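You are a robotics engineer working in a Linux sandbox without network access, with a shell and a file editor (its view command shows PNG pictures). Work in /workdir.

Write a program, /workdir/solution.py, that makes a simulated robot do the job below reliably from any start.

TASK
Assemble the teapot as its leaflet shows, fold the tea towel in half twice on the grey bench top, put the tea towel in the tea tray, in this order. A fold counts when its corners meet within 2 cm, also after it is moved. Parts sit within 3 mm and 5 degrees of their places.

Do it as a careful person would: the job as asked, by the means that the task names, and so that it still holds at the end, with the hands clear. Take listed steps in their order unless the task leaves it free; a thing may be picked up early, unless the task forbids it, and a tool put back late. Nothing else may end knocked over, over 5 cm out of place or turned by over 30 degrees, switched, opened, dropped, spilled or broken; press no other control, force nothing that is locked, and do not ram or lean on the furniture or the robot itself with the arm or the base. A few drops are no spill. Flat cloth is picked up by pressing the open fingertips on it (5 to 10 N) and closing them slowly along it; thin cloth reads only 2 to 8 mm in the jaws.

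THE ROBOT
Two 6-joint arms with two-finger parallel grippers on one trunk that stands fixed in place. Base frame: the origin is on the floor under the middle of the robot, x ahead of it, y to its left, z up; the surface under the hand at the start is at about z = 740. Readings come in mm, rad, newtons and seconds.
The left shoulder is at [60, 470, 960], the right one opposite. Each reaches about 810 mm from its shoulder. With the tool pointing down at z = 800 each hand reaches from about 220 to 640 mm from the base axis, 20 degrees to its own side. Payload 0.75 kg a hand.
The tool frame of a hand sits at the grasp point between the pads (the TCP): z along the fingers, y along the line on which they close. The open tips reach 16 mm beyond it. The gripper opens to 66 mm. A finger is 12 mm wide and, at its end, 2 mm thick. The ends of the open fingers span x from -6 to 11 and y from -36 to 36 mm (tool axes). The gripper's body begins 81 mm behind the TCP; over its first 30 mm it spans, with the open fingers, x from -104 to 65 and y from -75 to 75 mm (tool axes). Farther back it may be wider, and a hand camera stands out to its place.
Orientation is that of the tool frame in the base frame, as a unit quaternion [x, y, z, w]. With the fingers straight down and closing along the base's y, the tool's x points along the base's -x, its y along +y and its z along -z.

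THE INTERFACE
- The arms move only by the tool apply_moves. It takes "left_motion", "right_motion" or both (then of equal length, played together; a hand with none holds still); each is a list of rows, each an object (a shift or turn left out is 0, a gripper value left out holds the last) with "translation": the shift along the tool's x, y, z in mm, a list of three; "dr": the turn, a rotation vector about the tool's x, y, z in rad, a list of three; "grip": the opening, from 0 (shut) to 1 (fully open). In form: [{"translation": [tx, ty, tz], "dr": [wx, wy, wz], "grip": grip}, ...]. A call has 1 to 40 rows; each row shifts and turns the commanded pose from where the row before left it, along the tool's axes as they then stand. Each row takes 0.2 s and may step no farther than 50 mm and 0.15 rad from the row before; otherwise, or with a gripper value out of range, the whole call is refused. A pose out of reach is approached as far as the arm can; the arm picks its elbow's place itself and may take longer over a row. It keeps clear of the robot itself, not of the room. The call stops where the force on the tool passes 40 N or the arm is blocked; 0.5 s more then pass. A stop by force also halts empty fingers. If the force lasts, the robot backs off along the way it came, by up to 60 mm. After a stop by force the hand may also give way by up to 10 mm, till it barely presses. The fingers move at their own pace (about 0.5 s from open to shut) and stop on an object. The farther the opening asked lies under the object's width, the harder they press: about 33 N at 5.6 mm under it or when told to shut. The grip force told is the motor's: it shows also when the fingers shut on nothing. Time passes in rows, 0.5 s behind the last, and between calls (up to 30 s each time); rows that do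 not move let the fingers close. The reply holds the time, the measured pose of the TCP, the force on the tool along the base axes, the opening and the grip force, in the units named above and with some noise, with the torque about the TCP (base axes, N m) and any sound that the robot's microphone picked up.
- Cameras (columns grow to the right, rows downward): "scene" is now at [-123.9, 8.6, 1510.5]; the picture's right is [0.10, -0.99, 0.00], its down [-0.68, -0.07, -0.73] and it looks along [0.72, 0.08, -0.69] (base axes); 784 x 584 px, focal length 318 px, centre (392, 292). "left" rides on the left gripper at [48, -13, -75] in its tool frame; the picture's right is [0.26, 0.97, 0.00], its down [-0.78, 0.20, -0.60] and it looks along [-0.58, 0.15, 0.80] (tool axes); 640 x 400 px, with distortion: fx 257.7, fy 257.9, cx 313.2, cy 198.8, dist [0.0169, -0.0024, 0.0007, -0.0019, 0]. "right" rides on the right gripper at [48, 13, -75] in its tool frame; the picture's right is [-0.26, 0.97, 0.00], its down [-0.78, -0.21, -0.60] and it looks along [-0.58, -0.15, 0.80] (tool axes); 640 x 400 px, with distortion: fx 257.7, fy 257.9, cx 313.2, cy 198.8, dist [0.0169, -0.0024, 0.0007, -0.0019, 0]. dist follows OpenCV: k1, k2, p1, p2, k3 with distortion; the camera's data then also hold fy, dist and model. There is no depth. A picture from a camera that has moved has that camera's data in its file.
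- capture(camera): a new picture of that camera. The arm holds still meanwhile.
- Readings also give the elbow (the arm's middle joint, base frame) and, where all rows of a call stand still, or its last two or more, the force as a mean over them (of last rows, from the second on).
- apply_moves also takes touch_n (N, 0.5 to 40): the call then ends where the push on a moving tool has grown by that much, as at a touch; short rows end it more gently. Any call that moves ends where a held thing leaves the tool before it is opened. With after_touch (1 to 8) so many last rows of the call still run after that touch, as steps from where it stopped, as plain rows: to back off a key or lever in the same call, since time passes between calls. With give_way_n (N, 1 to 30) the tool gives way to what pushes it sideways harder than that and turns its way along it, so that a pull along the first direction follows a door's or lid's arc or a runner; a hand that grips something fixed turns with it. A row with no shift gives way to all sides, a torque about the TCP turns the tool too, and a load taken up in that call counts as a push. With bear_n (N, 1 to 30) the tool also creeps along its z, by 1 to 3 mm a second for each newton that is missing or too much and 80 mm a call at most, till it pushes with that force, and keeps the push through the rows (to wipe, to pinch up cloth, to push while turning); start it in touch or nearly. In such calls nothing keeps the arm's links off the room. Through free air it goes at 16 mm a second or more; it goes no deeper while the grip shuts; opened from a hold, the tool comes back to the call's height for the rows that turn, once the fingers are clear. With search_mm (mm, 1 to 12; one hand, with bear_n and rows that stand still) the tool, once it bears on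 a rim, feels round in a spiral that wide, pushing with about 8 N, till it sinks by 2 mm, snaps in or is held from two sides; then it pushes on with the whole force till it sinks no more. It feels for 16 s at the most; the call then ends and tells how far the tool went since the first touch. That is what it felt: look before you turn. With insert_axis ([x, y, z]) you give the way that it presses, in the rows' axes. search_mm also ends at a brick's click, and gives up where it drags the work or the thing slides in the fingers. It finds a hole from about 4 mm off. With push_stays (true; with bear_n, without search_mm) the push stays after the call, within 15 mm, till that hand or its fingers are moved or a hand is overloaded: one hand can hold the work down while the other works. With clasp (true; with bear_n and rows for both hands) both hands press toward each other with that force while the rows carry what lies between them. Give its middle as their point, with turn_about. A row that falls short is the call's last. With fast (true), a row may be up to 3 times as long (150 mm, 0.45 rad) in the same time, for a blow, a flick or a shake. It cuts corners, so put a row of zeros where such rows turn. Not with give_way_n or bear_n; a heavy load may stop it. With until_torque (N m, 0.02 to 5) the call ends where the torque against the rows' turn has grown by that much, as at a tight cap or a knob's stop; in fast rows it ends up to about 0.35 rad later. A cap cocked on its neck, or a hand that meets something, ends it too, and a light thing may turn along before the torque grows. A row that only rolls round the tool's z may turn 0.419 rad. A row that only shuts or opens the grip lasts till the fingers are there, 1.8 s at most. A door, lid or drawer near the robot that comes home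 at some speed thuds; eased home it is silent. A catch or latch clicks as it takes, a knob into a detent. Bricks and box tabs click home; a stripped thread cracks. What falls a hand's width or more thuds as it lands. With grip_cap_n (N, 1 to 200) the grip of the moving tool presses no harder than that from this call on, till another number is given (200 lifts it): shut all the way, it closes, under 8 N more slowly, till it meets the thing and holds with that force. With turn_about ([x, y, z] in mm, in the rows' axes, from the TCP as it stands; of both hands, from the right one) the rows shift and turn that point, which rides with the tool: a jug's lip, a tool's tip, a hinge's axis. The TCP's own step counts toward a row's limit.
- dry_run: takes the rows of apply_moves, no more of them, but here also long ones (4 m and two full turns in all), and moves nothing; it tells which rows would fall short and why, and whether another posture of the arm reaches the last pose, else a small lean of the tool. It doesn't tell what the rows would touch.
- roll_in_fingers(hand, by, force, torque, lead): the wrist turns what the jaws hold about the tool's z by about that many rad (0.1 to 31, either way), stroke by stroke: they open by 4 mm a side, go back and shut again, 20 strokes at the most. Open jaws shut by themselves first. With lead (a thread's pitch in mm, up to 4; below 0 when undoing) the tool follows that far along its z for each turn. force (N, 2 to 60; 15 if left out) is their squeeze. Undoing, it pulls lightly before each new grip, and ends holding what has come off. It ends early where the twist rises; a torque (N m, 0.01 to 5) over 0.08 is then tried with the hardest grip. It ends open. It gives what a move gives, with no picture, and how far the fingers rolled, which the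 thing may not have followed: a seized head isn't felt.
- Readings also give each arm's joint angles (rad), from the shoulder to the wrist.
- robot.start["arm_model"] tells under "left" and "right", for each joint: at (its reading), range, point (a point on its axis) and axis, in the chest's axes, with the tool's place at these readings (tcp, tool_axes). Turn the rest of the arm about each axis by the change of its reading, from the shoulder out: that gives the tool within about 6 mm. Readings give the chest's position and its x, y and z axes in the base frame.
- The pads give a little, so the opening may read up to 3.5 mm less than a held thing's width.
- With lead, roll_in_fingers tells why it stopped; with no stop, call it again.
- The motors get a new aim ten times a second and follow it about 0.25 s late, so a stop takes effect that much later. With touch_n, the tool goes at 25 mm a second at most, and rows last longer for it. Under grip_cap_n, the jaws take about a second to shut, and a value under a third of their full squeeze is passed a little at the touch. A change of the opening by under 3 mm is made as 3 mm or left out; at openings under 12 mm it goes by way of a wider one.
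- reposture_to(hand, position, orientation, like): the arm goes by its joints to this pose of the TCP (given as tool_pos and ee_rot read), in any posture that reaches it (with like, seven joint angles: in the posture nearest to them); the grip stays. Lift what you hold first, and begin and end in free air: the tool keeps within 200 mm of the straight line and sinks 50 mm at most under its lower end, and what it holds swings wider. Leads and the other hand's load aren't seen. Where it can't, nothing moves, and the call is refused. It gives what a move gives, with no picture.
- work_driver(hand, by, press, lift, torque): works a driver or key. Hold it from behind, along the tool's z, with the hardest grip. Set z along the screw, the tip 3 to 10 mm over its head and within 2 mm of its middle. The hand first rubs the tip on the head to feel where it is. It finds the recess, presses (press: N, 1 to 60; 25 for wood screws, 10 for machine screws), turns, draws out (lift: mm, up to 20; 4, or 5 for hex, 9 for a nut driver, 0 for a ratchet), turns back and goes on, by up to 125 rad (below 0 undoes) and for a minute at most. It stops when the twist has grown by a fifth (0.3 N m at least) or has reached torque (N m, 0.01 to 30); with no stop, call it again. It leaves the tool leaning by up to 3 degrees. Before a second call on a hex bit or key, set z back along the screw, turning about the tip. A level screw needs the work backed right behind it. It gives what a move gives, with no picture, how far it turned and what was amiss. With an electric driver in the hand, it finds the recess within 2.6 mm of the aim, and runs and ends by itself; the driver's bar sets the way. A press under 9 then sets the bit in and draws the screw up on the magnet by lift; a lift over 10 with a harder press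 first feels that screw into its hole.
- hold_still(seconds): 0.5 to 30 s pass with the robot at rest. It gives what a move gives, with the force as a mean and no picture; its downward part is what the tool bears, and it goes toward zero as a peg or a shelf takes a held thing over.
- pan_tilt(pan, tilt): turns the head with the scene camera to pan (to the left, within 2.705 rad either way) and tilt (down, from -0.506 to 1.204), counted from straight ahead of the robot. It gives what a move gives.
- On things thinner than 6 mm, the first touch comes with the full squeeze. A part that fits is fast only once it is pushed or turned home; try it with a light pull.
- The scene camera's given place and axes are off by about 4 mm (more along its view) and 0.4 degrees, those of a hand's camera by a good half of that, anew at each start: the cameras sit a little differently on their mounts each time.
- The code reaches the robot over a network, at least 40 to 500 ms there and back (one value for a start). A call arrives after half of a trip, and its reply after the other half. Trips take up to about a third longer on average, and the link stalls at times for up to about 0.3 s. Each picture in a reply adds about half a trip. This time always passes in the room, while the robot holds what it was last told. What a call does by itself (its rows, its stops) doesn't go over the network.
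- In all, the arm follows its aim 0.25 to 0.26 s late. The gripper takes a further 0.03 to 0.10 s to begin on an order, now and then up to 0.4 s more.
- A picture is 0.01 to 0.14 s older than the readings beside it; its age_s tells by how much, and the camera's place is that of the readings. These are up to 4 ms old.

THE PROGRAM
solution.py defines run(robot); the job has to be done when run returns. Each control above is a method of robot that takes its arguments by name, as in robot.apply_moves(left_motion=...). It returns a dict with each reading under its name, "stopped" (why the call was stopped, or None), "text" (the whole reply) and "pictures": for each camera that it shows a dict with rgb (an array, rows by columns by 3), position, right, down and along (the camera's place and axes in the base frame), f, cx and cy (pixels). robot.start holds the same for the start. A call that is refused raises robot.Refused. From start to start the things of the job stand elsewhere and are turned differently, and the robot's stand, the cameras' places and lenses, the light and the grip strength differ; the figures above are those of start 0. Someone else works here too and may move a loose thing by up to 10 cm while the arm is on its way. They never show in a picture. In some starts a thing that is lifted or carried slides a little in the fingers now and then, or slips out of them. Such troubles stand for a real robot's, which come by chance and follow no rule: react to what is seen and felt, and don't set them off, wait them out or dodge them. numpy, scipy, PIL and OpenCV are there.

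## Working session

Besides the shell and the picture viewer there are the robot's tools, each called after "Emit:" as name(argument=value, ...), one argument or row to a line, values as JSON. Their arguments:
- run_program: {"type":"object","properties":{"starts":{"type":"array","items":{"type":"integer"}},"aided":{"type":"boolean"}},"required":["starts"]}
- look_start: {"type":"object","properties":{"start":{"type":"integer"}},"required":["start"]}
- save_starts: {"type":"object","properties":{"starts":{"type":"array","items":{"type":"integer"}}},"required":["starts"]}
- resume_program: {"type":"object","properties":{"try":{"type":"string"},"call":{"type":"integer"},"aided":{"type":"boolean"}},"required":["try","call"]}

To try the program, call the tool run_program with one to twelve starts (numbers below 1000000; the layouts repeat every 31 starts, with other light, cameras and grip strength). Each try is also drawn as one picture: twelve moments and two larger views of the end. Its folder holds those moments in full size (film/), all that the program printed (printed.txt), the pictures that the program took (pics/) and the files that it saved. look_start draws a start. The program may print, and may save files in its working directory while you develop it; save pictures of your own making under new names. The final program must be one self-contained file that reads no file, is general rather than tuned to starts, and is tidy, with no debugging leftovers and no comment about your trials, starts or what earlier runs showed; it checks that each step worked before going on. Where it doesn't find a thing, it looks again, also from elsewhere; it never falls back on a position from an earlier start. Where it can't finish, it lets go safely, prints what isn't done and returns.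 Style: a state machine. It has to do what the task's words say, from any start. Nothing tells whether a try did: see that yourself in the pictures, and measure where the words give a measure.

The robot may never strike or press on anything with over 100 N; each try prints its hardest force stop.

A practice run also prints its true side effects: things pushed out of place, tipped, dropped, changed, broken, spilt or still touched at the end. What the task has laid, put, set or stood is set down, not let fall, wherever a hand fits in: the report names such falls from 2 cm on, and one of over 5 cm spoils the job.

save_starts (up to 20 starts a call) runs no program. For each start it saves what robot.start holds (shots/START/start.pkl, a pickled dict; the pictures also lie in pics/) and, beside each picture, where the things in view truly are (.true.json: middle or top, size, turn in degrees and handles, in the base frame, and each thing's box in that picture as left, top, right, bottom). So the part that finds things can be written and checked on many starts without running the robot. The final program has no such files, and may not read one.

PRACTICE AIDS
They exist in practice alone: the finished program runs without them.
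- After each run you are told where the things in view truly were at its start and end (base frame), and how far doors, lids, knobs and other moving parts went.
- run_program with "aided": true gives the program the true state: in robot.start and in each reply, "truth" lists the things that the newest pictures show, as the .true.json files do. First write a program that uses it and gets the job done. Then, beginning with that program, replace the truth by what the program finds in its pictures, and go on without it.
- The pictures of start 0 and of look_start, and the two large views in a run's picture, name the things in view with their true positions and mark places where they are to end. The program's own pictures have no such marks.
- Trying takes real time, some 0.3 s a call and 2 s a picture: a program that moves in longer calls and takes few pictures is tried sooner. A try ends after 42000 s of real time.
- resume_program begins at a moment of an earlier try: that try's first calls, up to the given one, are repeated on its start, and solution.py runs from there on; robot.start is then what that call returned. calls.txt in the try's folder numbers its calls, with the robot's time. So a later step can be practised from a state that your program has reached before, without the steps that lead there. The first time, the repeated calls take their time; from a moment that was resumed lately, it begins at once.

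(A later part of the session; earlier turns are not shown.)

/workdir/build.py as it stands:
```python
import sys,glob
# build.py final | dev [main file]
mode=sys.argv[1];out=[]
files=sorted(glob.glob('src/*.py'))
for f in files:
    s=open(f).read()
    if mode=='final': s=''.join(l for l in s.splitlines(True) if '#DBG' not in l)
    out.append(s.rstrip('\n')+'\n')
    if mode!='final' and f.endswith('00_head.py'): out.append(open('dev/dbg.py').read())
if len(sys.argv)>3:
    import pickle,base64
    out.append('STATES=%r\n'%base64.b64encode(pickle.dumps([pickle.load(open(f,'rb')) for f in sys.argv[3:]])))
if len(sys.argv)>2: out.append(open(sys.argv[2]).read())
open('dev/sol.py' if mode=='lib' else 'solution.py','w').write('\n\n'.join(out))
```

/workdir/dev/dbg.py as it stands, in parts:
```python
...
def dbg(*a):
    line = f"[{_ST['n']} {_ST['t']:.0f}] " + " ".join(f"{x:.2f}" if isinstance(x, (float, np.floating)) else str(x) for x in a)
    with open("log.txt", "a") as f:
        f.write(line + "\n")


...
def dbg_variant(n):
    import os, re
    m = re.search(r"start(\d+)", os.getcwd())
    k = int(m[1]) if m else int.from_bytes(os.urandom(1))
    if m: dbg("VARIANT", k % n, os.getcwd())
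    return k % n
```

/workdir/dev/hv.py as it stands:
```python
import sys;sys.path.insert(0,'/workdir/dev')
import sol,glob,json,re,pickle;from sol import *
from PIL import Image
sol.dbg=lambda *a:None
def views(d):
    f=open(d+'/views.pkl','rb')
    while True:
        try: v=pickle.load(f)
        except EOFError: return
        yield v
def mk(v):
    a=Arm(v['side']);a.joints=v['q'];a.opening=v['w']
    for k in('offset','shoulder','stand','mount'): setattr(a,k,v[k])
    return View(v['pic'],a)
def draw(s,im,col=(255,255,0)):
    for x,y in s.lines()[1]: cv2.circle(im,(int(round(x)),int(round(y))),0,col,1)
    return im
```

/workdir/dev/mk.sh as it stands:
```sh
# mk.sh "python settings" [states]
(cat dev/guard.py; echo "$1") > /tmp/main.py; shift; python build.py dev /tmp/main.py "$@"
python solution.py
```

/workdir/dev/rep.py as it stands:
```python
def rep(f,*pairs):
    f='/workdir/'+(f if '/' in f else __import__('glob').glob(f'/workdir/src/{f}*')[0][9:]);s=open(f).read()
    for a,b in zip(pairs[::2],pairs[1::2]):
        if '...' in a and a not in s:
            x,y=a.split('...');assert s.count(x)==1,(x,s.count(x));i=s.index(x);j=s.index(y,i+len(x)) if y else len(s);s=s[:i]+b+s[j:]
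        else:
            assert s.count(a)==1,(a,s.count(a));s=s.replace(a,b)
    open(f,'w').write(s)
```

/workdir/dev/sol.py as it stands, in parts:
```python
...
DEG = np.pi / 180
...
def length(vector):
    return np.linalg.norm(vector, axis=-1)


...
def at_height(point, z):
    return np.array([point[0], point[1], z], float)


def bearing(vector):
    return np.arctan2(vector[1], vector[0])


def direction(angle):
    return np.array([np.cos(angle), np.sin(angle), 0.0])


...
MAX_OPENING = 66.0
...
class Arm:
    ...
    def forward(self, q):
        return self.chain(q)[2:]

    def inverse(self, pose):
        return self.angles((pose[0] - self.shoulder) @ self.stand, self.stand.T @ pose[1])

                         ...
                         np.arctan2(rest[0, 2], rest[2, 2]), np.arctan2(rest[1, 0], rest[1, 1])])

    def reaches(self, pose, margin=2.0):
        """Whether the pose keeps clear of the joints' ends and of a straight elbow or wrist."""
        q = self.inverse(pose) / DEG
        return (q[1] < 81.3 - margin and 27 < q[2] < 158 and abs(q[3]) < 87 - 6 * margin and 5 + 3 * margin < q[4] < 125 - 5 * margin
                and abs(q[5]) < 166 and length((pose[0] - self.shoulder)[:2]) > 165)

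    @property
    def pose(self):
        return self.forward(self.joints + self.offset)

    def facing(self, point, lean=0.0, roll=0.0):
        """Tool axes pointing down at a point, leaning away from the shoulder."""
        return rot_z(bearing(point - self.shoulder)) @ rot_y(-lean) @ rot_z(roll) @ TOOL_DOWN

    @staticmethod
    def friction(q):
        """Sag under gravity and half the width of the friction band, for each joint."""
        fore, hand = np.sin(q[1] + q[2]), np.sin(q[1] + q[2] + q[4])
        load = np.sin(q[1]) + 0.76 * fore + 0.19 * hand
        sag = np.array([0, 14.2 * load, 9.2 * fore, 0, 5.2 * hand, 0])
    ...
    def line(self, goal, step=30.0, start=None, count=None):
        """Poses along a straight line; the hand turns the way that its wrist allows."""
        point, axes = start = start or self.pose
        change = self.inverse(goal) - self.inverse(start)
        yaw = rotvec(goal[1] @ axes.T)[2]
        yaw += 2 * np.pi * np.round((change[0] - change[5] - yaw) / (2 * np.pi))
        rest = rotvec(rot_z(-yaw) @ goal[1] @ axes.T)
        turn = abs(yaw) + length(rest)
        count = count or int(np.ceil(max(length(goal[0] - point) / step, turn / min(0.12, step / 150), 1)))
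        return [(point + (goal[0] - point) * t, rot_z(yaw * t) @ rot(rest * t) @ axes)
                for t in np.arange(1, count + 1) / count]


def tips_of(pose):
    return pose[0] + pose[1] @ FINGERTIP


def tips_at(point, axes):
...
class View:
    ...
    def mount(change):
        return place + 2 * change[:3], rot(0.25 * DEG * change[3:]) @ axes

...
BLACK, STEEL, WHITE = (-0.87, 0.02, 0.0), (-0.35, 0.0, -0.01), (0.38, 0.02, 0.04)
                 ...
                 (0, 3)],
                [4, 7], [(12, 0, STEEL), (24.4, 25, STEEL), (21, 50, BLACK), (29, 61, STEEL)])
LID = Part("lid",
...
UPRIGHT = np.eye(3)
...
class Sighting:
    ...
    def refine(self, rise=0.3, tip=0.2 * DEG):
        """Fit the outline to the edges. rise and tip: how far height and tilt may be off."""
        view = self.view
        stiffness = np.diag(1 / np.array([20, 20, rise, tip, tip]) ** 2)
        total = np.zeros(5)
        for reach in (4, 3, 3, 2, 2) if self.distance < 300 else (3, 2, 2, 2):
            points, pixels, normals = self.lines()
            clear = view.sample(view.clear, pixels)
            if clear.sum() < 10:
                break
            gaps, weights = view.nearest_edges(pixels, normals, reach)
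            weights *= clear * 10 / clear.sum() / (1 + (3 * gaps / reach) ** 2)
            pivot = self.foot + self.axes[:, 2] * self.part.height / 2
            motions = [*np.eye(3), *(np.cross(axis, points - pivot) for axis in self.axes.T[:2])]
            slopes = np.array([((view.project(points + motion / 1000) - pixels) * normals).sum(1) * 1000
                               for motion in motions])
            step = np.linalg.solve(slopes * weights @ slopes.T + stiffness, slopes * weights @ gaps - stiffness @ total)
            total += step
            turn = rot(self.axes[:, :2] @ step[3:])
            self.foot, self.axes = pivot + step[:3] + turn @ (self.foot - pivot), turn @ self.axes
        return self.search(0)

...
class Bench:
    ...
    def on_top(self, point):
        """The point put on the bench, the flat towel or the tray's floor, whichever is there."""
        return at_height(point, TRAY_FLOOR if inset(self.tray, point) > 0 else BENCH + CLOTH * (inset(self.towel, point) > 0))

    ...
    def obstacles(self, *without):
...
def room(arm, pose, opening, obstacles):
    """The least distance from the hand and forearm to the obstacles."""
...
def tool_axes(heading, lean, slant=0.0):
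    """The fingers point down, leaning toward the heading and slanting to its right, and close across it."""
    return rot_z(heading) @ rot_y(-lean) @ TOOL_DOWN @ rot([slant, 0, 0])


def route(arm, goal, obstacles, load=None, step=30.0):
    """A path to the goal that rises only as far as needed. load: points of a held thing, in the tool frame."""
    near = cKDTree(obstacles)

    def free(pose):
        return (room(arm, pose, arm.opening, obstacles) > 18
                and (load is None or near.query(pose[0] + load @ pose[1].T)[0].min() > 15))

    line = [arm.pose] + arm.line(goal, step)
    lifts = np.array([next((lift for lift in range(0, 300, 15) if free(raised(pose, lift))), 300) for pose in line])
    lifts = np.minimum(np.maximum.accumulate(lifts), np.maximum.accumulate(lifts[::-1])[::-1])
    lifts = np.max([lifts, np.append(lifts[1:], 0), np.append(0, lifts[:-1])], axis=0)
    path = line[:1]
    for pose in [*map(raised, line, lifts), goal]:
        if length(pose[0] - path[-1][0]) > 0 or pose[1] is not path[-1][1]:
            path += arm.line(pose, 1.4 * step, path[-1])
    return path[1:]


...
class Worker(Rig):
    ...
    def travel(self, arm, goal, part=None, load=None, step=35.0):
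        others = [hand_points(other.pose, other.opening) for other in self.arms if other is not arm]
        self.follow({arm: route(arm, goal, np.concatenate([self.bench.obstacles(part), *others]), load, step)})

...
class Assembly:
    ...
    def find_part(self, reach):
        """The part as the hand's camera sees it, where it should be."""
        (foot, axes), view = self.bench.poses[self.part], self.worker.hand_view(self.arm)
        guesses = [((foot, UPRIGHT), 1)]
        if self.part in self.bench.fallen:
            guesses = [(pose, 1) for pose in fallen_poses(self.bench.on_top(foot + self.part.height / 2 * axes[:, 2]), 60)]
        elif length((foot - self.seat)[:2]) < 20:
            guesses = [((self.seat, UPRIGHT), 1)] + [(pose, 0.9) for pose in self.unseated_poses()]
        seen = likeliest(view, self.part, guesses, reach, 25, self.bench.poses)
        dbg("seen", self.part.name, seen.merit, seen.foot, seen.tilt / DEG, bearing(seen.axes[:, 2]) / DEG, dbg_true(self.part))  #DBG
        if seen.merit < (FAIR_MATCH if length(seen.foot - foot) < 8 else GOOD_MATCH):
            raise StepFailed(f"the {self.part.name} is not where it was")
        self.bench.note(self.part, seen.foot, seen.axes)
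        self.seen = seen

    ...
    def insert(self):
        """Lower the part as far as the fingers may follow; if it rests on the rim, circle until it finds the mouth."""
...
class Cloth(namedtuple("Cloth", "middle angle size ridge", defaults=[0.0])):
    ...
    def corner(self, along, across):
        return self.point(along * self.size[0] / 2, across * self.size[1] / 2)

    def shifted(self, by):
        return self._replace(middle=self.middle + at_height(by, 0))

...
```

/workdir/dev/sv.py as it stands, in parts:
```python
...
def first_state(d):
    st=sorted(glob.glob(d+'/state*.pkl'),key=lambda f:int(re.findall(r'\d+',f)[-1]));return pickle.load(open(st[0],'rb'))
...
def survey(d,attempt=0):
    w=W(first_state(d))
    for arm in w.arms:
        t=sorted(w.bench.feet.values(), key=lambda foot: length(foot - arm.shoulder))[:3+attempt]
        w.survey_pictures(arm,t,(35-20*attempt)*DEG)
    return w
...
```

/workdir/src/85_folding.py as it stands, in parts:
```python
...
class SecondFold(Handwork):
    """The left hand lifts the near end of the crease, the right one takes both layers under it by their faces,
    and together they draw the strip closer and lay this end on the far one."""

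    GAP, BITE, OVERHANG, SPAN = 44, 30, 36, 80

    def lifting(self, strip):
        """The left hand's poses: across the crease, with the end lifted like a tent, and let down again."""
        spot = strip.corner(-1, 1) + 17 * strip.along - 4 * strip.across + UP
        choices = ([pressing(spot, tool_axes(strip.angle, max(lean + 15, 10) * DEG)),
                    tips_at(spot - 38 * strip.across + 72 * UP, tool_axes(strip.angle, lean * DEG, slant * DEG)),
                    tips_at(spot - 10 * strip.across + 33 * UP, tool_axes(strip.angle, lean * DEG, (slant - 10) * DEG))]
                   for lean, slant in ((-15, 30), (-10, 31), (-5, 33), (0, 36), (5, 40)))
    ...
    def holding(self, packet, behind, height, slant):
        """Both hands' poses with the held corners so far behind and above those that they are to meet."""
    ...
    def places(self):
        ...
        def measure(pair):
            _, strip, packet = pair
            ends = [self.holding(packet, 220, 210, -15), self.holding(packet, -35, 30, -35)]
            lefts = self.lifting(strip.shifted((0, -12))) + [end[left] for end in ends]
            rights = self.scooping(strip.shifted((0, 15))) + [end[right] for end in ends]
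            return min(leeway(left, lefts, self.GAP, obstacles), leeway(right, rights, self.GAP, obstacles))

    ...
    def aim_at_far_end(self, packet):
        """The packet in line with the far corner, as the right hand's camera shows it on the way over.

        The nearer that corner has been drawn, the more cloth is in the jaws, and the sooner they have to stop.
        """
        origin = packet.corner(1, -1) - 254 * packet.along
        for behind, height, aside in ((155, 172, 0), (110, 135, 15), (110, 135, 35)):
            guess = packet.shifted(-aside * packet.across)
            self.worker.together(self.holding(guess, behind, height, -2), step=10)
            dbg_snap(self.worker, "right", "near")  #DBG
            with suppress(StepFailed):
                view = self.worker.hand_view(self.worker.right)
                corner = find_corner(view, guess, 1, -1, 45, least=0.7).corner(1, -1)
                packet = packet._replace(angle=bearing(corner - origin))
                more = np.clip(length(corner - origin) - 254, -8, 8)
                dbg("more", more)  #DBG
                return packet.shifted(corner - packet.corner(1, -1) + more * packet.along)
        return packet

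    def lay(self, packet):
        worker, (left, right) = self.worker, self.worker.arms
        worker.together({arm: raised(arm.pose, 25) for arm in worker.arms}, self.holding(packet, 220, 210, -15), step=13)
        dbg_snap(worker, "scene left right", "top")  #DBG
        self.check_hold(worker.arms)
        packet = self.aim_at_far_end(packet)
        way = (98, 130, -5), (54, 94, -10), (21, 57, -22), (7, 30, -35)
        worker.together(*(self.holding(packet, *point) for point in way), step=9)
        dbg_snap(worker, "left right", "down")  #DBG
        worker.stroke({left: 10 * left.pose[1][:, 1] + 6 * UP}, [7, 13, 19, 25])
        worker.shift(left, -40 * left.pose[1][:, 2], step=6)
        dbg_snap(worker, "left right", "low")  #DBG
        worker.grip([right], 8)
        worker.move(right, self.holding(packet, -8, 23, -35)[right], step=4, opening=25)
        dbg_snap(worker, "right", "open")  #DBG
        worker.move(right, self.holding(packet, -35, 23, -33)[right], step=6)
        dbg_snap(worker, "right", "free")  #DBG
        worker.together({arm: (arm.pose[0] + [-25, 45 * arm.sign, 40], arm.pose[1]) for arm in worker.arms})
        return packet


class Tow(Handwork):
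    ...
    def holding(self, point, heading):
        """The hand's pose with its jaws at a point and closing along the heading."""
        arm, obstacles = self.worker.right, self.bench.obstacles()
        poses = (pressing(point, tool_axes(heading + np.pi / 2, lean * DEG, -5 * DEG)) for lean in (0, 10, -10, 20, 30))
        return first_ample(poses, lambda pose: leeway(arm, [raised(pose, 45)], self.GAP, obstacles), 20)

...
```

```bash
cd /workdir && cat > /tmp/e.py <<'E'
import sys;sys.path.insert(0,'dev')
from rep import rep
rep('10','''    def reaches(self, pose, margin=2.0):...    @property''','''    def cramped(self, pose):
        """Whether the hand comes near the arm's own foot or the wrist nearly straight."""
        return length((pose[0] - self.shoulder)[:2]) < 165 or self.inverse(pose)[4] < 6 * DEG

    def reaches(self, pose, margin=2.0):
        """Whether the pose keeps clear of the joints' ends and of a straight elbow or wrist."""
        q = self.inverse(pose) / DEG
        return (q[1] < 81.3 - margin and 27 < q[2] < 158 and abs(q[3]) < 87 - 6 * margin
                and 5 + 3 * margin < q[4] < 125 - 5 * margin and abs(q[5]) < 166 and not self.cramped(pose))

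''',
'''                for t in np.arange(1, count + 1) / count]

''','''                for t in np.arange(1, count + 1) / count]

    def sweep(self, goal, count):
        """Poses on the way to the goal with each joint turning evenly."""
        return [self.forward(q) for q in np.linspace(self.inverse(self.pose), self.inverse(goal), count + 1)[1:]]

''')
rep('50','''    line = [arm.pose] + arm.line(goal, step)
''','''    line = arm.line(goal, step)
    line = [arm.pose] + (arm.sweep(goal, len(line)) if any(map(arm.cramped, line)) else line)
''','''        if length(pose[0] - path[-1][0]) > 0 or pose[1] is not path[-1][1]:''','''        if len(path) == 1 or not all(map(np.allclose, pose, path[-1])):''')
rep('70','''            for side, least in ((1, 25), (-1, 50))...                        self.travel(arm, pose)''','''            for side, best in ((1, 25), (-1, 50))[::(-1) ** index]:
                heading = bearing(target - arm.shoulder) + side * swing
                for slant in sorted(range(10, 70, 5), key=lambda slant: abs(slant - best - 1)):
                    axes = tool_axes(heading, min(slant - 25, 25) * DEG)
                    eye = at_height(target, 1010) - direction(heading) * (1010 - target[2]) * np.tan(slant * DEG)
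                    pose = eye - axes @ arm.mount[0], axes
                    ahead = (eye - arm.shoulder) @ direction(bearing(target - arm.shoulder))
                    if ahead > 160 and arm.reaches(pose) and room(arm, pose, MAX_OPENING, self.bench.obstacles()) > 40:
''')
rep('30','[(12, 0, STEEL), (24.4','[(24.4')
rep('75','''        guesses = [((foot, UPRIGHT), 1)]
''','''        middle, guesses = foot + self.part.height / 2 * axes[:, 2], [((foot, UPRIGHT), 1)]
''','self.bench.on_top(foot + self.part.height / 2 * axes[:, 2]), 60)','self.bench.on_top(middle), 60)',
'FAIR_MATCH if length(seen.foot - foot) < 8','FAIR_MATCH if length(seen.middle - middle) < 8')
rep('30','''    @property
    def tilt(self):''','''    @property
    def middle(self):
        return self.foot + self.axes[:, 2] * self.part.height / 2

    @property
    def tilt(self):''','''            pivot = self.foot + self.axes[:, 2] * self.part.height / 2
''','''            pivot = self.middle
''')
E
python /tmp/e.py; python build.py lib; cat > /tmp/t.py <<'E'
import sys;sys.path.insert(0,'dev')
from sv import *
done=set()
for d in sorted(glob.glob('runs/05[6-9]*')+glob.glob('runs/06*'))[::-1]:
    n=int(d.split('start')[1])%31
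    if n in done or not glob.glob(d+'/state*'): continue
    s=first_state(d)
    if s['feet']['lid'][2]>800: continue
    done.add(n);o=[]
    for att in (0,1,2):
      w=survey(d,att)
      for a in w.arms:
        P=[x for b,p in w.paths if b is a for x in p];Q=np.array([a.inverse(x) for x in P])/DEG
        o.append((sum(b is a for b,p in w.paths)-1,round(min(length((x[0]-a.shoulder)[:2]) for x in P)),sum(not a.reaches(x,0.5) for x in P)))
    print(n,*o)
E
python /tmp/t.py
```

```text
21 (6, 188, 0) (6, 189, 0) (8, 202, 0) (8, 181, 0) (10, 207, 0) (10, 186, 0)
19 (6, 176, 0) (6, 245, 0) (8, 179, 0) (8, 206, 0) (10, 190, 0) (10, 168, 0)
14 (6, 179, 0) (6, 242, 0) (8, 185, 0) (8, 178, 0) (10, 194, 0) (10, 207, 0)
13 (6, 196, 0) (6, 215, 0) (8, 198, 0) (8, 183, 0) (10, 207, 0) (10, 193, 0)
23 (6, 191, 0) (6, 184, 0) (8, 168, 0) (8, 168, 0) (10, 175, 0) (10, 185, 0)
22 (6, 175, 0) (6, 230, 0) (8, 190, 0) (8, 177, 2) (10, 198, 0) (10, 201, 1)
20 (6, 183, 0) (6, 207, 0) (8, 188, 0) (8, 180, 0) (10, 197, 0) (10, 195, 0)
18 (6, 174, 0) (6, 224, 0) (8, 190, 0) (8, 178, 0) (10, 198, 2) (10, 194, 0)
17 (6, 185, 0) (6, 230, 0) (8, 199, 0) (8, 181, 0) (10, 206, 0) (10, 204, 0)
16 (6, 184, 0) (6, 195, 0) (8, 186, 0) (8, 207, 0) (10, 193, 0) (10, 164, 1)
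15 (6, 182, 0) (6, 196, 0) (8, 175, 0) (8, 168, 1) (10, 180, 0) (10, 184, 0)
12 (6, 182, 0) (6, 192, 0) (8, 196, 0) (8, 203, 0) (10, 203, 0) (10, 168, 0)
6 (6, 180, 0) (6, 181, 1) (8, 182, 0) (8, 194, 0) (10, 187, 0) (10, 158, 3)
5 (6, 192, 0) (6, 253, 0) (8, 195, 0) (8, 206, 0) (10, 204, 0) (10, 173, 1)
4 (6, 204, 0) (6, 222, 0) (8, 167, 0) (8, 197, 0) (10, 175, 0) (10, 158, 3)
3 (6, 220, 0) (6, 185, 0) (8, 168, 0) (8, 173, 1) (10, 179, 0) (10, 192, 0)
2 (6, 176, 0) (6, 180, 0) (8, 191, 0) (8, 178, 0) (10, 199, 0) (10, 191, 0)
1 (6, 189, 0) (6, 218, 0) (8, 191, 0) (8, 174, 0) (10, 192, 0) (10, 181, 1)
0 (6, 192, 0) (6, 195, 1) (8, 205, 0) (8, 181, 1) (10, 208, 0) (10, 193, 1)
11 (6, 175, 0) (6, 179, 0) (6, 255, 0) (8, 174, 0) (8, 231, 0) (10, 187, 0)
10 (6, 183, 0) (6, 193, 0) (8, 185, 0) (8, 199, 1) (10, 191, 0) (10, 162, 2)
9 (6, 194, 0) (6, 214, 0) (8, 199, 1) (8, 183, 0) (10, 206, 0) (10, 201, 1)
8 (6, 200, 0) (6, 209, 0) (8, 178, 0) (8, 171, 0) (10, 185, 1) (10, 186, 1)
7 (6, 181, 0) (6, 237, 0) (8, 195, 0) (8, 202, 0) (10, 201, 0) (10, 164, 1)
28 (6, 192, 0) (6, 189, 0) (8, 192, 0) (8, 197, 0) (10, 193, 0) (10, 160, 3)
29 (6, 191, 0) (6, 233, 0) (8, 173, 0) (8, 170, 0) (10, 180, 0) (10, 196, 1)
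```

```bash
cd /workdir && sed -n '/def dbg_variant/,$p' dev/dbg.py; cat > /tmp/e.py <<'E'
import sys;sys.path.insert(0,'dev')
from rep import rep
rep('85','44, 30, 36, 80','44, 26, 36, 80',
'[self.holding(packet, 220, 210, -15), self.holding(packet, -35, 30, -35)]','[self.holding(packet, 224, 210, -15), self.holding(packet, -35, 30, -35)]',
'self.holding(packet, 220, 210, -15), step=13','self.holding(packet, 224, 210, -15), step=13',
'''        """The packet in line with the far corner, as the right hand's camera shows it on the way over...        origin =''','''        """The packet in line with the far corner, as the right hand's camera shows it on the way over."""
''','(155, 172, 0), (110, 135, 15), (110, 135, 35)','(159, 172, 0), (125, 135, 15), (125, 135, 35)',
'''                more = np.clip...        return packet

''','''                dbg("more", length(corner - origin) - 250)  #DBG
                return packet.shifted(corner - packet.corner(1, -1))
''',
'''        way = (98, 130, -5), (54, 94, -10), (21, 57, -22), (7, 30, -35)
''','''        way = (105, 118, -5), (60, 80, -10), (25, 48, -22), (7, 30, -35)
        if dbg_variant(2): way = (125, 120, -5), (75, 78, -10), (32, 46, -22), (7, 30, -35)  #DBG
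''')
E
python /tmp/e.py; sed -n '/def aim_at_far_end/,/def lay/p' src/85_folding.py;  sh dev/mk.sh ""
```

```text
def dbg_variant(n):
    import os, re
    m = re.search(r"start(\d+)", os.getcwd())
    k = int(m[1]) if m else int.from_bytes(os.urandom(1))
    if m: dbg("VARIANT", k % n, os.getcwd())
    return k % n
    def aim_at_far_end(self, packet):
        """The packet in line with the far corner, as the right hand's camera shows it on the way over."""
        origin = packet.corner(1, -1) - 254 * packet.along
        for behind, height, aside in ((159, 172, 0), (125, 135, 15), (125, 135, 35)):
            guess = packet.shifted(-aside * packet.across)
            self.worker.together(self.holding(guess, behind, height, -2), step=10)
            dbg_snap(self.worker, "right", "near")  #DBG
            with suppress(StepFailed):
                view = self.worker.hand_view(self.worker.right)
                corner = find_corner(view, guess, 1, -1, 45, least=0.7).corner(1, -1)
                packet = packet._replace(angle=bearing(corner - origin))
                dbg("more", length(corner - origin) - 250)  #DBG
                return packet.shifted(corner - packet.corner(1, -1))
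        return packet

    def lay(self, packet):
```

Emit:
run_program(
  starts=[112,117,118,119,120,121,122,123,124,125,126,135],
  aided=true,
)

```text
start 112: the program ran to its end; ended at 1001 s after 462 calls; force stops 0; side effects: none; picture: runs/062_start112/film.png
truly, at the start (base frame, mm): teapot warmer base middle [499.0, 242.0, 746.0], turned -80.0 degrees; candle dish middle [614.0, -101.0, 746.0], turned -106.0 degrees; tealight middle [628.0, -295.0, 748.0], turned -111.0 degrees; warmer ring middle [637.0, 284.0, 762.0], turned 87.0 degrees; enamel teapot middle [319.0, 336.0, 786.0], turned -93.0 degrees; tea strainer middle [518.0, 369.0, 773.0], turned 123.0 degrees; teapot lid middle [753.0, -448.0, 756.0], turned 83.0 degrees; tea towel middle [435.0, -49.0, 741.0], its own corners [[286.0, -254.0, 742.0], [568.0, -256.0, 741.0], [577.0, 147.0, 741.0], [295.0, 149.0, 744.0]], 100% lying open; grey bench top top [600.0, -50.0, 740.0], turned -90.0 degrees; tray top [410.0, -398.0, 746.0], turned -109.0 degrees
truly, at the end (base frame, mm): teapot warmer base middle [499.0, 242.0, 746.0], turned -80.0 degrees; warmer ring middle [498.0, 243.0, 768.0], turned 38.0 degrees; enamel teapot middle [499.0, 243.0, 831.0], turned -179.0 degrees; tea strainer middle [499.0, 243.0, 855.0], turned 167.0 degrees; teapot lid middle [500.0, 243.0, 897.0], turned 168.0 degrees; tea towel middle [410.0, -412.0, 750.0], its own corners [[343.0, -318.0, 748.0], [348.0, -318.0, 747.0], [343.0, -315.0, 751.0], [345.0, -314.0, 750.0]], 28% lying open; grey bench top top [600.0, -50.0, 740.0], turned -90.0 degrees; tray top [410.0, -398.0, 746.0], turned -109.0 degrees; tea tray middle [410.0, -398.0, 749.0], turned -109.0 degrees
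All done.

start 117: the program ran to its end; ended at 1239 s after 540 calls; force stops 0; side effects: none; picture: runs/062_start117/film.png
truly, at the start (base frame, mm): teapot warmer base middle [490.0, 394.0, 746.0], turned -93.0 degrees; candle dish middle [584.0, -283.0, 746.0], turned -173.0 degrees; tealight middle [612.0, -493.0, 748.0], turned -122.0 degrees; warmer ring middle [630.0, 374.0, 762.0], turned -87.0 degrees; enamel teapot middle [312.0, 407.0, 786.0], turned -95.0 degrees; tea strainer middle [490.0, 527.0, 773.0], turned 1.0 degrees; teapot lid middle [699.0, -323.0, 756.0], turned -145.0 degrees; tea towel middle [446.0, 35.0, 741.0], its own corners [[297.0, -169.0, 741.0], [578.0, -172.0, 741.0], [588.0, 230.0, 741.0], [307.0, 233.0, 744.0]], 100% lying open; grey bench top top [600.0, 50.0, 740.0], turned -90.0 degrees; tray top [401.0, -334.0, 746.0], turned -90.0 degrees; tea tray middle [401.0, -334.0, 749.0], turned -90.0 degrees
truly, at the end (base frame, mm): teapot warmer base middle [490.0, 394.0, 746.0], turned -93.0 degrees; warmer ring middle [490.0, 395.0, 768.0], turned -118.0 degrees; enamel teapot middle [489.0, 395.0, 831.0], turned -174.0 degrees; tea strainer middle [489.0, 395.0, 855.0], turned 152.0 degrees; teapot lid middle [488.0, 395.0, 897.0], turned -55.0 degrees; tea towel middle [400.0, -335.0, 750.0], its own corners [[298.0, -267.0, 748.0], [303.0, -266.0, 747.0], [312.0, -274.0, 754.0], [300.0, -271.0, 750.0]], 27% lying open; grey bench top top [600.0, 50.0, 740.0], turned -90.0 degrees; tray top [401.0, -334.0, 746.0], turned -90.0 degrees
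seat_part: stopped in row 6 (left hand): the held thing left the tool; the commanded pose is now the measured one
All done.

start 118: the program ran to its end; ended at 939 s after 473 calls; force stops 0; side effects: none; picture: runs/062_start118/film.png
truly, at the start (base frame, mm): teapot warmer base middle [428.0, 413.0, 746.0], turned -87.0 degrees; candle dish middle [589.0, -254.0, 746.0], turned -119.0 degrees; tealight middle [590.0, -155.0, 748.0], turned 68.0 degrees; warmer ring middle [579.0, 463.0, 762.0], turned 78.0 degrees; enamel teapot middle [278.0, 435.0, 786.0], turned -85.0 degrees; tea strainer middle [454.0, 564.0, 773.0], turned -144.0 degrees; teapot lid middle [713.0, -420.0, 756.0], turned 56.0 degrees; tea towel middle [439.0, 104.0, 741.0], its own corners [[289.0, -99.0, 741.0], [570.0, -104.0, 741.0], [582.0, 299.0, 741.0], [301.0, 303.0, 743.0]], 100% lying open; grey bench top top [550.0, 100.0, 740.0], turned -90.0 degrees; tray top [373.0, -267.0, 746.0], turned -100.0 degrees; tea tray middle [373.0, -267.0, 749.0], turned -100.0 degrees
truly, at the end (base frame, mm): teapot warmer base middle [428.0, 413.0, 746.0], turned -87.0 degrees; warmer ring middle [427.0, 414.0, 768.0], turned 71.0 degrees; enamel teapot middle [428.0, 413.0, 831.0], turned 179.0 degrees; tea strainer middle [428.0, 413.0, 855.0], turned -165.0 degrees; teapot lid middle [428.0, 413.0, 897.0], turned 155.0 degrees; tea towel middle [375.0, -268.0, 750.0], its own corners [[298.0, -180.0, 748.0], [304.0, -180.0, 747.0], [301.0, -182.0, 754.0], [293.0, -177.0, 750.0]], 27% lying open; grey bench top top [550.0, 100.0, 740.0], turned -90.0 degrees; tray top [373.0, -267.0, 746.0], turned -100.0 degrees
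go_to_part: the candle dish is not where it was
All done.

start 119: the program ran to its end; ended at 970 s after 435 calls; force stops 0; side effects: none; picture: runs/062_start119/film.png
truly, at the start (base frame, mm): teapot warmer base middle [481.0, 402.0, 746.0], turned -90.0 degrees; candle dish middle [590.0, 186.0, 746.0], turned 130.0 degrees; tealight middle [634.0, -148.0, 748.0], turned -58.0 degrees; warmer ring middle [527.0, 613.0, 762.0], turned -81.0 degrees; enamel teapot middle [292.0, 439.0, 786.0], turned -77.0 degrees; tea strainer middle [408.0, 647.0, 773.0], turned -102.0 degrees; teapot lid middle [692.0, -271.0, 756.0], turned -96.0 degrees; tea towel middle [374.0, 108.0, 741.0], its own corners [[218.0, -91.0, 741.0], [499.0, -103.0, 741.0], [523.0, 298.0, 741.0], [242.0, 311.0, 744.0]], 100% lying open; grey bench top top [550.0, 100.0, 740.0], turned -90.0 degrees; tray top [354.0, -288.0, 746.0], turned -81.0 degrees
truly, at the end (base frame, mm): teapot warmer base middle [481.0, 402.0, 746.0], turned -90.0 degrees; warmer ring middle [480.0, 402.0, 768.0], turned -109.0 degrees; enamel teapot middle [480.0, 402.0, 831.0], turned -179.0 degrees; tea strainer middle [480.0, 403.0, 855.0], turned -137.0 degrees; teapot lid middle [481.0, 403.0, 897.0], turned -2.0 degrees; tea towel middle [359.0, -288.0, 750.0], its own corners [[254.0, -221.0, 749.0], [259.0, -220.0, 747.0], [266.0, -235.0, 752.0], [258.0, -233.0, 750.0]], 27% lying open; grey bench top top [550.0, 100.0, 740.0], turned -90.0 degrees; tray top [354.0, -288.0, 746.0], turned -81.0 degrees
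All done.

start 120: the program ran to its end; ended at 1014 s after 484 calls; force stops 0; side effects: none; picture: runs/062_start120/film.png
truly, at the start (base frame, mm): teapot warmer base middle [485.0, 259.0, 746.0], turned -88.0 degrees; candle dish middle [695.0, -423.0, 746.0], turned -178.0 degrees; tealight middle [621.0, -415.0, 748.0], turned 20.0 degrees; warmer ring middle [618.0, 305.0, 762.0], turned 88.0 degrees; enamel teapot middle [316.0, 340.0, 786.0], turned -85.0 degrees; tea strainer middle [460.0, 461.0, 773.0], turned 160.0 degrees; teapot lid middle [722.0, -278.0, 756.0], turned -74.0 degrees; tea towel middle [448.0, -65.0, 741.0], its own corners [[300.0, -268.0, 748.0], [579.0, -265.0, 760.0], [590.0, 130.0, 741.0], [309.0, 132.0, 743.0]], 100% lying open; grey bench top top [600.0, -50.0, 740.0], turned -90.0 degrees; tray top [420.0, -364.0, 746.0], turned -88.0 degrees; tea tray middle [420.0, -364.0, 749.0], turned -88.0 degrees
truly, at the end (base frame, mm): teapot warmer base middle [485.0, 259.0, 746.0], turned -88.0 degrees; warmer ring middle [485.0, 260.0, 768.0], turned 63.0 degrees; enamel teapot middle [485.0, 259.0, 831.0], turned 179.0 degrees; tea strainer middle [485.0, 260.0, 855.0], turned 135.0 degrees; teapot lid middle [485.0, 260.0, 897.0], turned -5.0 degrees; tea towel middle [421.0, -364.0, 750.0], its own corners [[325.0, -294.0, 748.0], [331.0, -293.0, 747.0], [331.0, -293.0, 756.0], [327.0, -290.0, 749.0]], 28% lying open; grey bench top top [600.0, -50.0, 740.0], turned -90.0 degrees; tray top [420.0, -364.0, 746.0], turned -88.0 degrees
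All done.

start 121: the program ran to its end; ended at 1149 s after 512 calls; force stops 0; side effects: none; picture: runs/062_start121/film.png
truly, at the start (base frame, mm): teapot warmer base middle [443.0, 390.0, 746.0], turned -92.0 degrees; candle dish middle [600.0, -28.0, 746.0], turned -110.0 degrees; tealight middle [597.0, -396.0, 748.0], turned -1.0 degrees; warmer ring middle [582.0, 421.0, 762.0], turned -88.0 degrees; enamel teapot middle [293.0, 477.0, 786.0], turned -86.0 degrees; tea strainer middle [531.0, 545.0, 773.0], turned 100.0 degrees; teapot lid middle [699.0, -269.0, 756.0], turned 53.0 degrees; tea towel middle [399.0, 96.0, 741.0], its own corners [[251.0, -108.0, 741.0], [532.0, -111.0, 741.0], [541.0, 291.0, 741.0], [260.0, 294.0, 744.0]], 100% lying open; grey bench top top [550.0, 100.0, 740.0], turned -90.0 degrees; tray top [334.0, -227.0, 746.0], turned -81.0 degrees; tea tray middle [334.0, -227.0, 749.0], turned -81.0 degrees; teapot leaflet middle [777.0, 189.0, 873.0], turned -82.0 degrees
truly, at the end (base frame, mm): teapot warmer base middle [443.0, 390.0, 746.0], turned -92.0 degrees; warmer ring middle [443.0, 390.0, 768.0], turned -97.0 degrees; enamel teapot middle [443.0, 391.0, 831.0], turned -180.0 degrees; tea strainer middle [443.0, 391.0, 855.0], turned 79.0 degrees; teapot lid middle [443.0, 392.0, 897.0], turned 147.0 degrees; tea towel middle [332.0, -225.0, 750.0], its own corners [[224.0, -178.0, 749.0], [230.0, -177.0, 747.0], [229.0, -178.0, 754.0], [224.0, -176.0, 750.0]], 27% lying open; grey bench top top [550.0, 100.0, 740.0], turned -90.0 degrees; tray top [334.0, -227.0, 746.0], turned -81.0 degrees
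hand_over: stopped in row 9 (right hand): the held thing left the tool; the commanded pose is now the measured one
All done.

start 122: the program ran to its end; ended at 938 s after 472 calls; force stops 0; side effects: none; picture: runs/062_start122/film.png
truly, at the start (base frame, mm): teapot warmer base middle [494.0, 287.0, 746.0], turned -112.0 degrees; candle dish middle [578.0, -11.0, 746.0], turned -165.0 degrees; tealight middle [564.0, -514.0, 748.0], turned -125.0 degrees; warmer ring middle [549.0, 498.0, 762.0], turned 95.0 degrees; enamel teapot middle [268.0, 342.0, 786.0], turned 77.0 degrees; tea strainer middle [413.0, 457.0, 773.0], turned 2.0 degrees; teapot lid middle [755.0, -283.0, 756.0], turned 162.0 degrees; tea towel middle [371.0, -23.0, 741.0], its own corners [[225.0, -229.0, 741.0], [506.0, -228.0, 741.0], [511.0, 173.0, 741.0], [230.0, 173.0, 744.0]], 100% lying open; grey bench top top [550.0, 0.0, 740.0], turned -90.0 degrees; tray top [349.0, -365.0, 746.0], turned -96.0 degrees; tea tray middle [349.0, -365.0, 749.0], turned -96.0 degrees
truly, at the end (base frame, mm): teapot warmer base middle [494.0, 287.0, 746.0], turned -112.0 degrees; warmer ring middle [493.0, 287.0, 768.0], turned 69.0 degrees; enamel teapot middle [493.0, 287.0, 831.0], turned -1.0 degrees; tea strainer middle [494.0, 287.0, 855.0], turned -16.0 degrees; teapot lid middle [495.0, 288.0, 897.0], turned -60.0 degrees; tea towel middle [348.0, -364.0, 750.0], its own corners [[259.0, -290.0, 748.0], [264.0, -288.0, 747.0], [257.0, -292.0, 751.0], [255.0, -288.0, 749.0]], 27% lying open; grey bench top top [550.0, 0.0, 740.0], turned -90.0 degrees; tray top [349.0, -365.0, 746.0], turned -96.0 degrees; tea tray middle [349.0, -365.0, 749.0], turned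 -96.0 degrees
All done.

start 123: the program ran to its end; ended at 1007 s after 462 calls; force stops 0; side effects: none; picture: runs/062_start123/film.png
truly, at the start (base frame, mm): teapot warmer base middle [454.0, 319.0, 746.0], turned -95.0 degrees; candle dish middle [654.0, -127.0, 746.0], turned -89.0 degrees; tealight middle [581.0, -126.0, 748.0], turned -35.0 degrees; warmer ring middle [670.0, 485.0, 762.0], turned -165.0 degrees; enamel teapot middle [272.0, 334.0, 786.0], turned -100.0 degrees; tea strainer middle [598.0, 353.0, 773.0], turned -72.0 degrees; teapot lid middle [711.0, -458.0, 756.0], turned -179.0 degrees; tea towel middle [360.0, 8.0, 741.0], its own corners [[218.0, -201.0, 741.0], [499.0, -194.0, 741.0], [496.0, 208.0, 741.0], [214.0, 201.0, 744.0]], 100% lying open; grey bench top top [550.0, 0.0, 740.0], turned -90.0 degrees; tray top [389.0, -402.0, 746.0], turned -87.0 degrees; tea tray middle [389.0, -402.0, 749.0], turned -87.0 degrees
truly, at the end (base frame, mm): teapot warmer base middle [454.0, 319.0, 746.0], turned -95.0 degrees; warmer ring middle [454.0, 319.0, 768.0], turned 143.0 degrees; enamel teapot middle [454.0, 319.0, 831.0], turned 179.0 degrees; tea strainer middle [454.0, 319.0, 855.0], turned 24.0 degrees; teapot lid middle [455.0, 319.0, 897.0], turned -73.0 degrees; tea towel middle [384.0, -419.0, 750.0], its own corners [[277.0, -364.0, 748.0], [282.0, -362.0, 747.0], [288.0, -370.0, 753.0], [277.0, -367.0, 750.0]], 27% lying open; grey bench top top [550.0, 0.0, 740.0], turned -90.0 degrees; tray top [389.0, -402.0, 746.0], turned -87.0 degrees; tea tray middle [389.0, -402.0, 749.0], turned -87.0 degrees
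All done.

start 124: the program ran to its end; ended at 961 s after 408 calls; force stops 0; side effects: none; picture: runs/062_start124/film.png
truly, at the start (base frame, mm): teapot warmer base middle [519.0, 439.0, 746.0], turned -9.0 degrees; candle dish middle [668.0, -109.0, 746.0], turned -111.0 degrees; tealight middle [694.0, -316.0, 748.0], turned 129.0 degrees; warmer ring middle [609.0, 590.0, 762.0], turned -161.0 degrees; enamel teapot middle [327.0, 484.0, 786.0], turned -103.0 degrees; tea strainer middle [490.0, 689.0, 773.0], turned -99.0 degrees; teapot lid middle [632.0, 94.0, 756.0], turned 110.0 degrees; tea towel middle [435.0, 151.0, 741.0], its own corners [[286.0, -54.0, 742.0], [568.0, -56.0, 741.0], [577.0, 347.0, 741.0], [295.0, 349.0, 744.0]], 100% lying open; grey bench top top [600.0, 150.0, 740.0], turned -90.0 degrees; tray top [435.0, -213.0, 746.0], turned -91.0 degrees; teapot leaflet middle [791.0, 439.0, 873.0], turned -92.0 degrees
truly, at the end (base frame, mm): teapot warmer base middle [519.0, 439.0, 746.0], turned -9.0 degrees; warmer ring middle [519.0, 439.0, 768.0], turned -175.0 degrees; enamel teapot middle [519.0, 440.0, 831.0], turned 180.0 degrees; tea strainer middle [519.0, 440.0, 855.0], turned -129.0 degrees; teapot lid middle [519.0, 440.0, 897.0], turned 139.0 degrees; tea towel middle [440.0, -229.0, 750.0], its own corners [[338.0, -165.0, 749.0], [343.0, -164.0, 747.0], [351.0, -162.0, 752.0], [346.0, -160.0, 750.0]], 27% lying open; grey bench top top [600.0, 150.0, 740.0], turned -90.0 degrees; tray top [435.0, -213.0, 746.0], turned -91.0 degrees
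All done.

start 125: the program ran to its end; ended at 984 s after 479 calls; force stops 0; side effects: none; picture: runs/062_start125/film.png
truly, at the start (base frame, mm): teapot warmer base middle [440.0, 484.0, 746.0], turned 91.0 degrees; candle dish middle [704.0, -196.0, 746.0], turned 91.0 degrees; tealight middle [575.0, -112.0, 748.0], turned -114.0 degrees; warmer ring middle [598.0, 688.0, 762.0], turned -119.0 degrees; enamel teapot middle [276.0, 475.0, 786.0], turned -88.0 degrees; tea strainer middle [570.0, 430.0, 773.0], turned 113.0 degrees; teapot lid middle [651.0, -344.0, 756.0], turned 175.0 degrees; tea towel middle [385.0, 151.0, 741.0], its own corners [[236.0, -54.0, 742.0], [518.0, -56.0, 741.0], [527.0, 347.0, 741.0], [245.0, 349.0, 744.0]], 100% lying open; grey bench top top [550.0, 150.0, 740.0], turned -90.0 degrees; tray top [362.0, -237.0, 746.0], turned -95.0 degrees; teapot leaflet middle [736.0, 253.0, 873.0], turned -89.0 degrees
truly, at the end (base frame, mm): teapot warmer base middle [440.0, 484.0, 746.0], turned 91.0 degrees; warmer ring middle [440.0, 485.0, 768.0], turned -153.0 degrees; enamel teapot middle [439.0, 484.0, 831.0], turned -180.0 degrees; tea strainer middle [439.0, 485.0, 855.0], turned 1.0 degrees; teapot lid middle [440.0, 485.0, 897.0], turned -63.0 degrees; tea towel middle [364.0, -236.0, 750.0], its own corners [[267.0, -160.0, 749.0], [272.0, -159.0, 747.0], [282.0, -161.0, 752.0], [281.0, -160.0, 750.0]], 27% lying open; grey bench top top [550.0, 150.0, 740.0], turned -90.0 degrees; tray top [362.0, -237.0, 746.0], turned -95.0 degrees
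All done.

start 126: the program ran to its end; ended at 973 s after 468 calls; force stops 0; side effects: none; picture: runs/062_start126/film.png
truly, at the start (base frame, mm): teapot warmer base middle [484.0, 341.0, 746.0], turned -87.0 degrees; candle dish middle [630.0, 104.0, 746.0], turned -5.0 degrees; tealight middle [766.0, -421.0, 748.0], turned 40.0 degrees; warmer ring middle [597.0, 519.0, 762.0], turned -150.0 degrees; enamel teapot middle [317.0, 376.0, 786.0], turned -82.0 degrees; tea strainer middle [444.0, 470.0, 773.0], turned -109.0 degrees; teapot lid middle [704.0, -249.0, 756.0], turned 31.0 degrees; tea towel middle [386.0, 44.0, 741.0], its own corners [[237.0, -160.0, 741.0], [518.0, -163.0, 741.0], [528.0, 239.0, 741.0], [247.0, 242.0, 744.0]], 100% lying open; grey bench top top [600.0, 50.0, 740.0], turned -90.0 degrees; tray top [397.0, -298.0, 746.0], turned -93.0 degrees
truly, at the end (base frame, mm): teapot warmer base middle [484.0, 341.0, 746.0], turned -87.0 degrees; warmer ring middle [483.0, 341.0, 768.0], turned -171.0 degrees; enamel teapot middle [484.0, 341.0, 831.0], turned 180.0 degrees; tea strainer middle [484.0, 341.0, 855.0], turned -82.0 degrees; teapot lid middle [485.0, 341.0, 897.0], turned 118.0 degrees; tea towel middle [396.0, -296.0, 750.0], its own corners [[299.0, -225.0, 748.0], [304.0, -223.0, 747.0], [310.0, -226.0, 752.0], [303.0, -223.0, 749.0]], 27% lying open; grey bench top top [600.0, 50.0, 740.0], turned -90.0 degrees; tray top [397.0, -298.0, 746.0], turned -93.0 degrees
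All done.

start 135: the program ran to its end; ended at 989 s after 476 calls; force stops 0; side effects: none; picture: runs/062_start135/film.png
truly, at the start (base frame, mm): teapot warmer base middle [525.0, 490.0, 746.0], turned -65.0 degrees; candle dish middle [544.0, -56.0, 746.0], turned -173.0 degrees; tealight middle [623.0, 127.0, 748.0], turned 75.0 degrees; warmer ring middle [615.0, 712.0, 762.0], turned 11.0 degrees; enamel teapot middle [253.0, 528.0, 786.0], turned 76.0 degrees; tea strainer middle [481.0, 635.0, 773.0], turned 27.0 degrees; teapot lid middle [471.0, -335.0, 756.0], turned -98.0 degrees; tea towel middle [385.0, 201.0, 741.0], its own corners [[236.0, -4.0, 742.0], [518.0, -6.0, 741.0], [527.0, 397.0, 741.0], [245.0, 399.0, 744.0]], 100% lying open; grey bench top top [550.0, 200.0, 740.0], turned -90.0 degrees; tray top [335.0, -148.0, 746.0], turned -92.0 degrees; teapot leaflet middle [779.0, 401.0, 873.0], turned -81.0 degrees
truly, at the end (base frame, mm): teapot warmer base middle [525.0, 491.0, 746.0], turned -65.0 degrees; warmer ring middle [526.0, 491.0, 768.0], turned -38.0 degrees; enamel teapot middle [525.0, 492.0, 831.0], turned 0.0 degrees; tea strainer middle [525.0, 492.0, 855.0], turned 9.0 degrees; teapot lid middle [524.0, 493.0, 897.0], turned 16.0 degrees; tea towel middle [346.0, -149.0, 750.0], its own corners [[252.0, -76.0, 749.0], [258.0, -76.0, 747.0], [257.0, -77.0, 752.0], [254.0, -76.0, 750.0]], 27% lying open; grey bench top top [550.0, 200.0, 740.0], turned -90.0 degrees; tray top [335.0, -148.0, 746.0], turned -92.0 degrees
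go_to_part: the lid is not where it was
All done.
```

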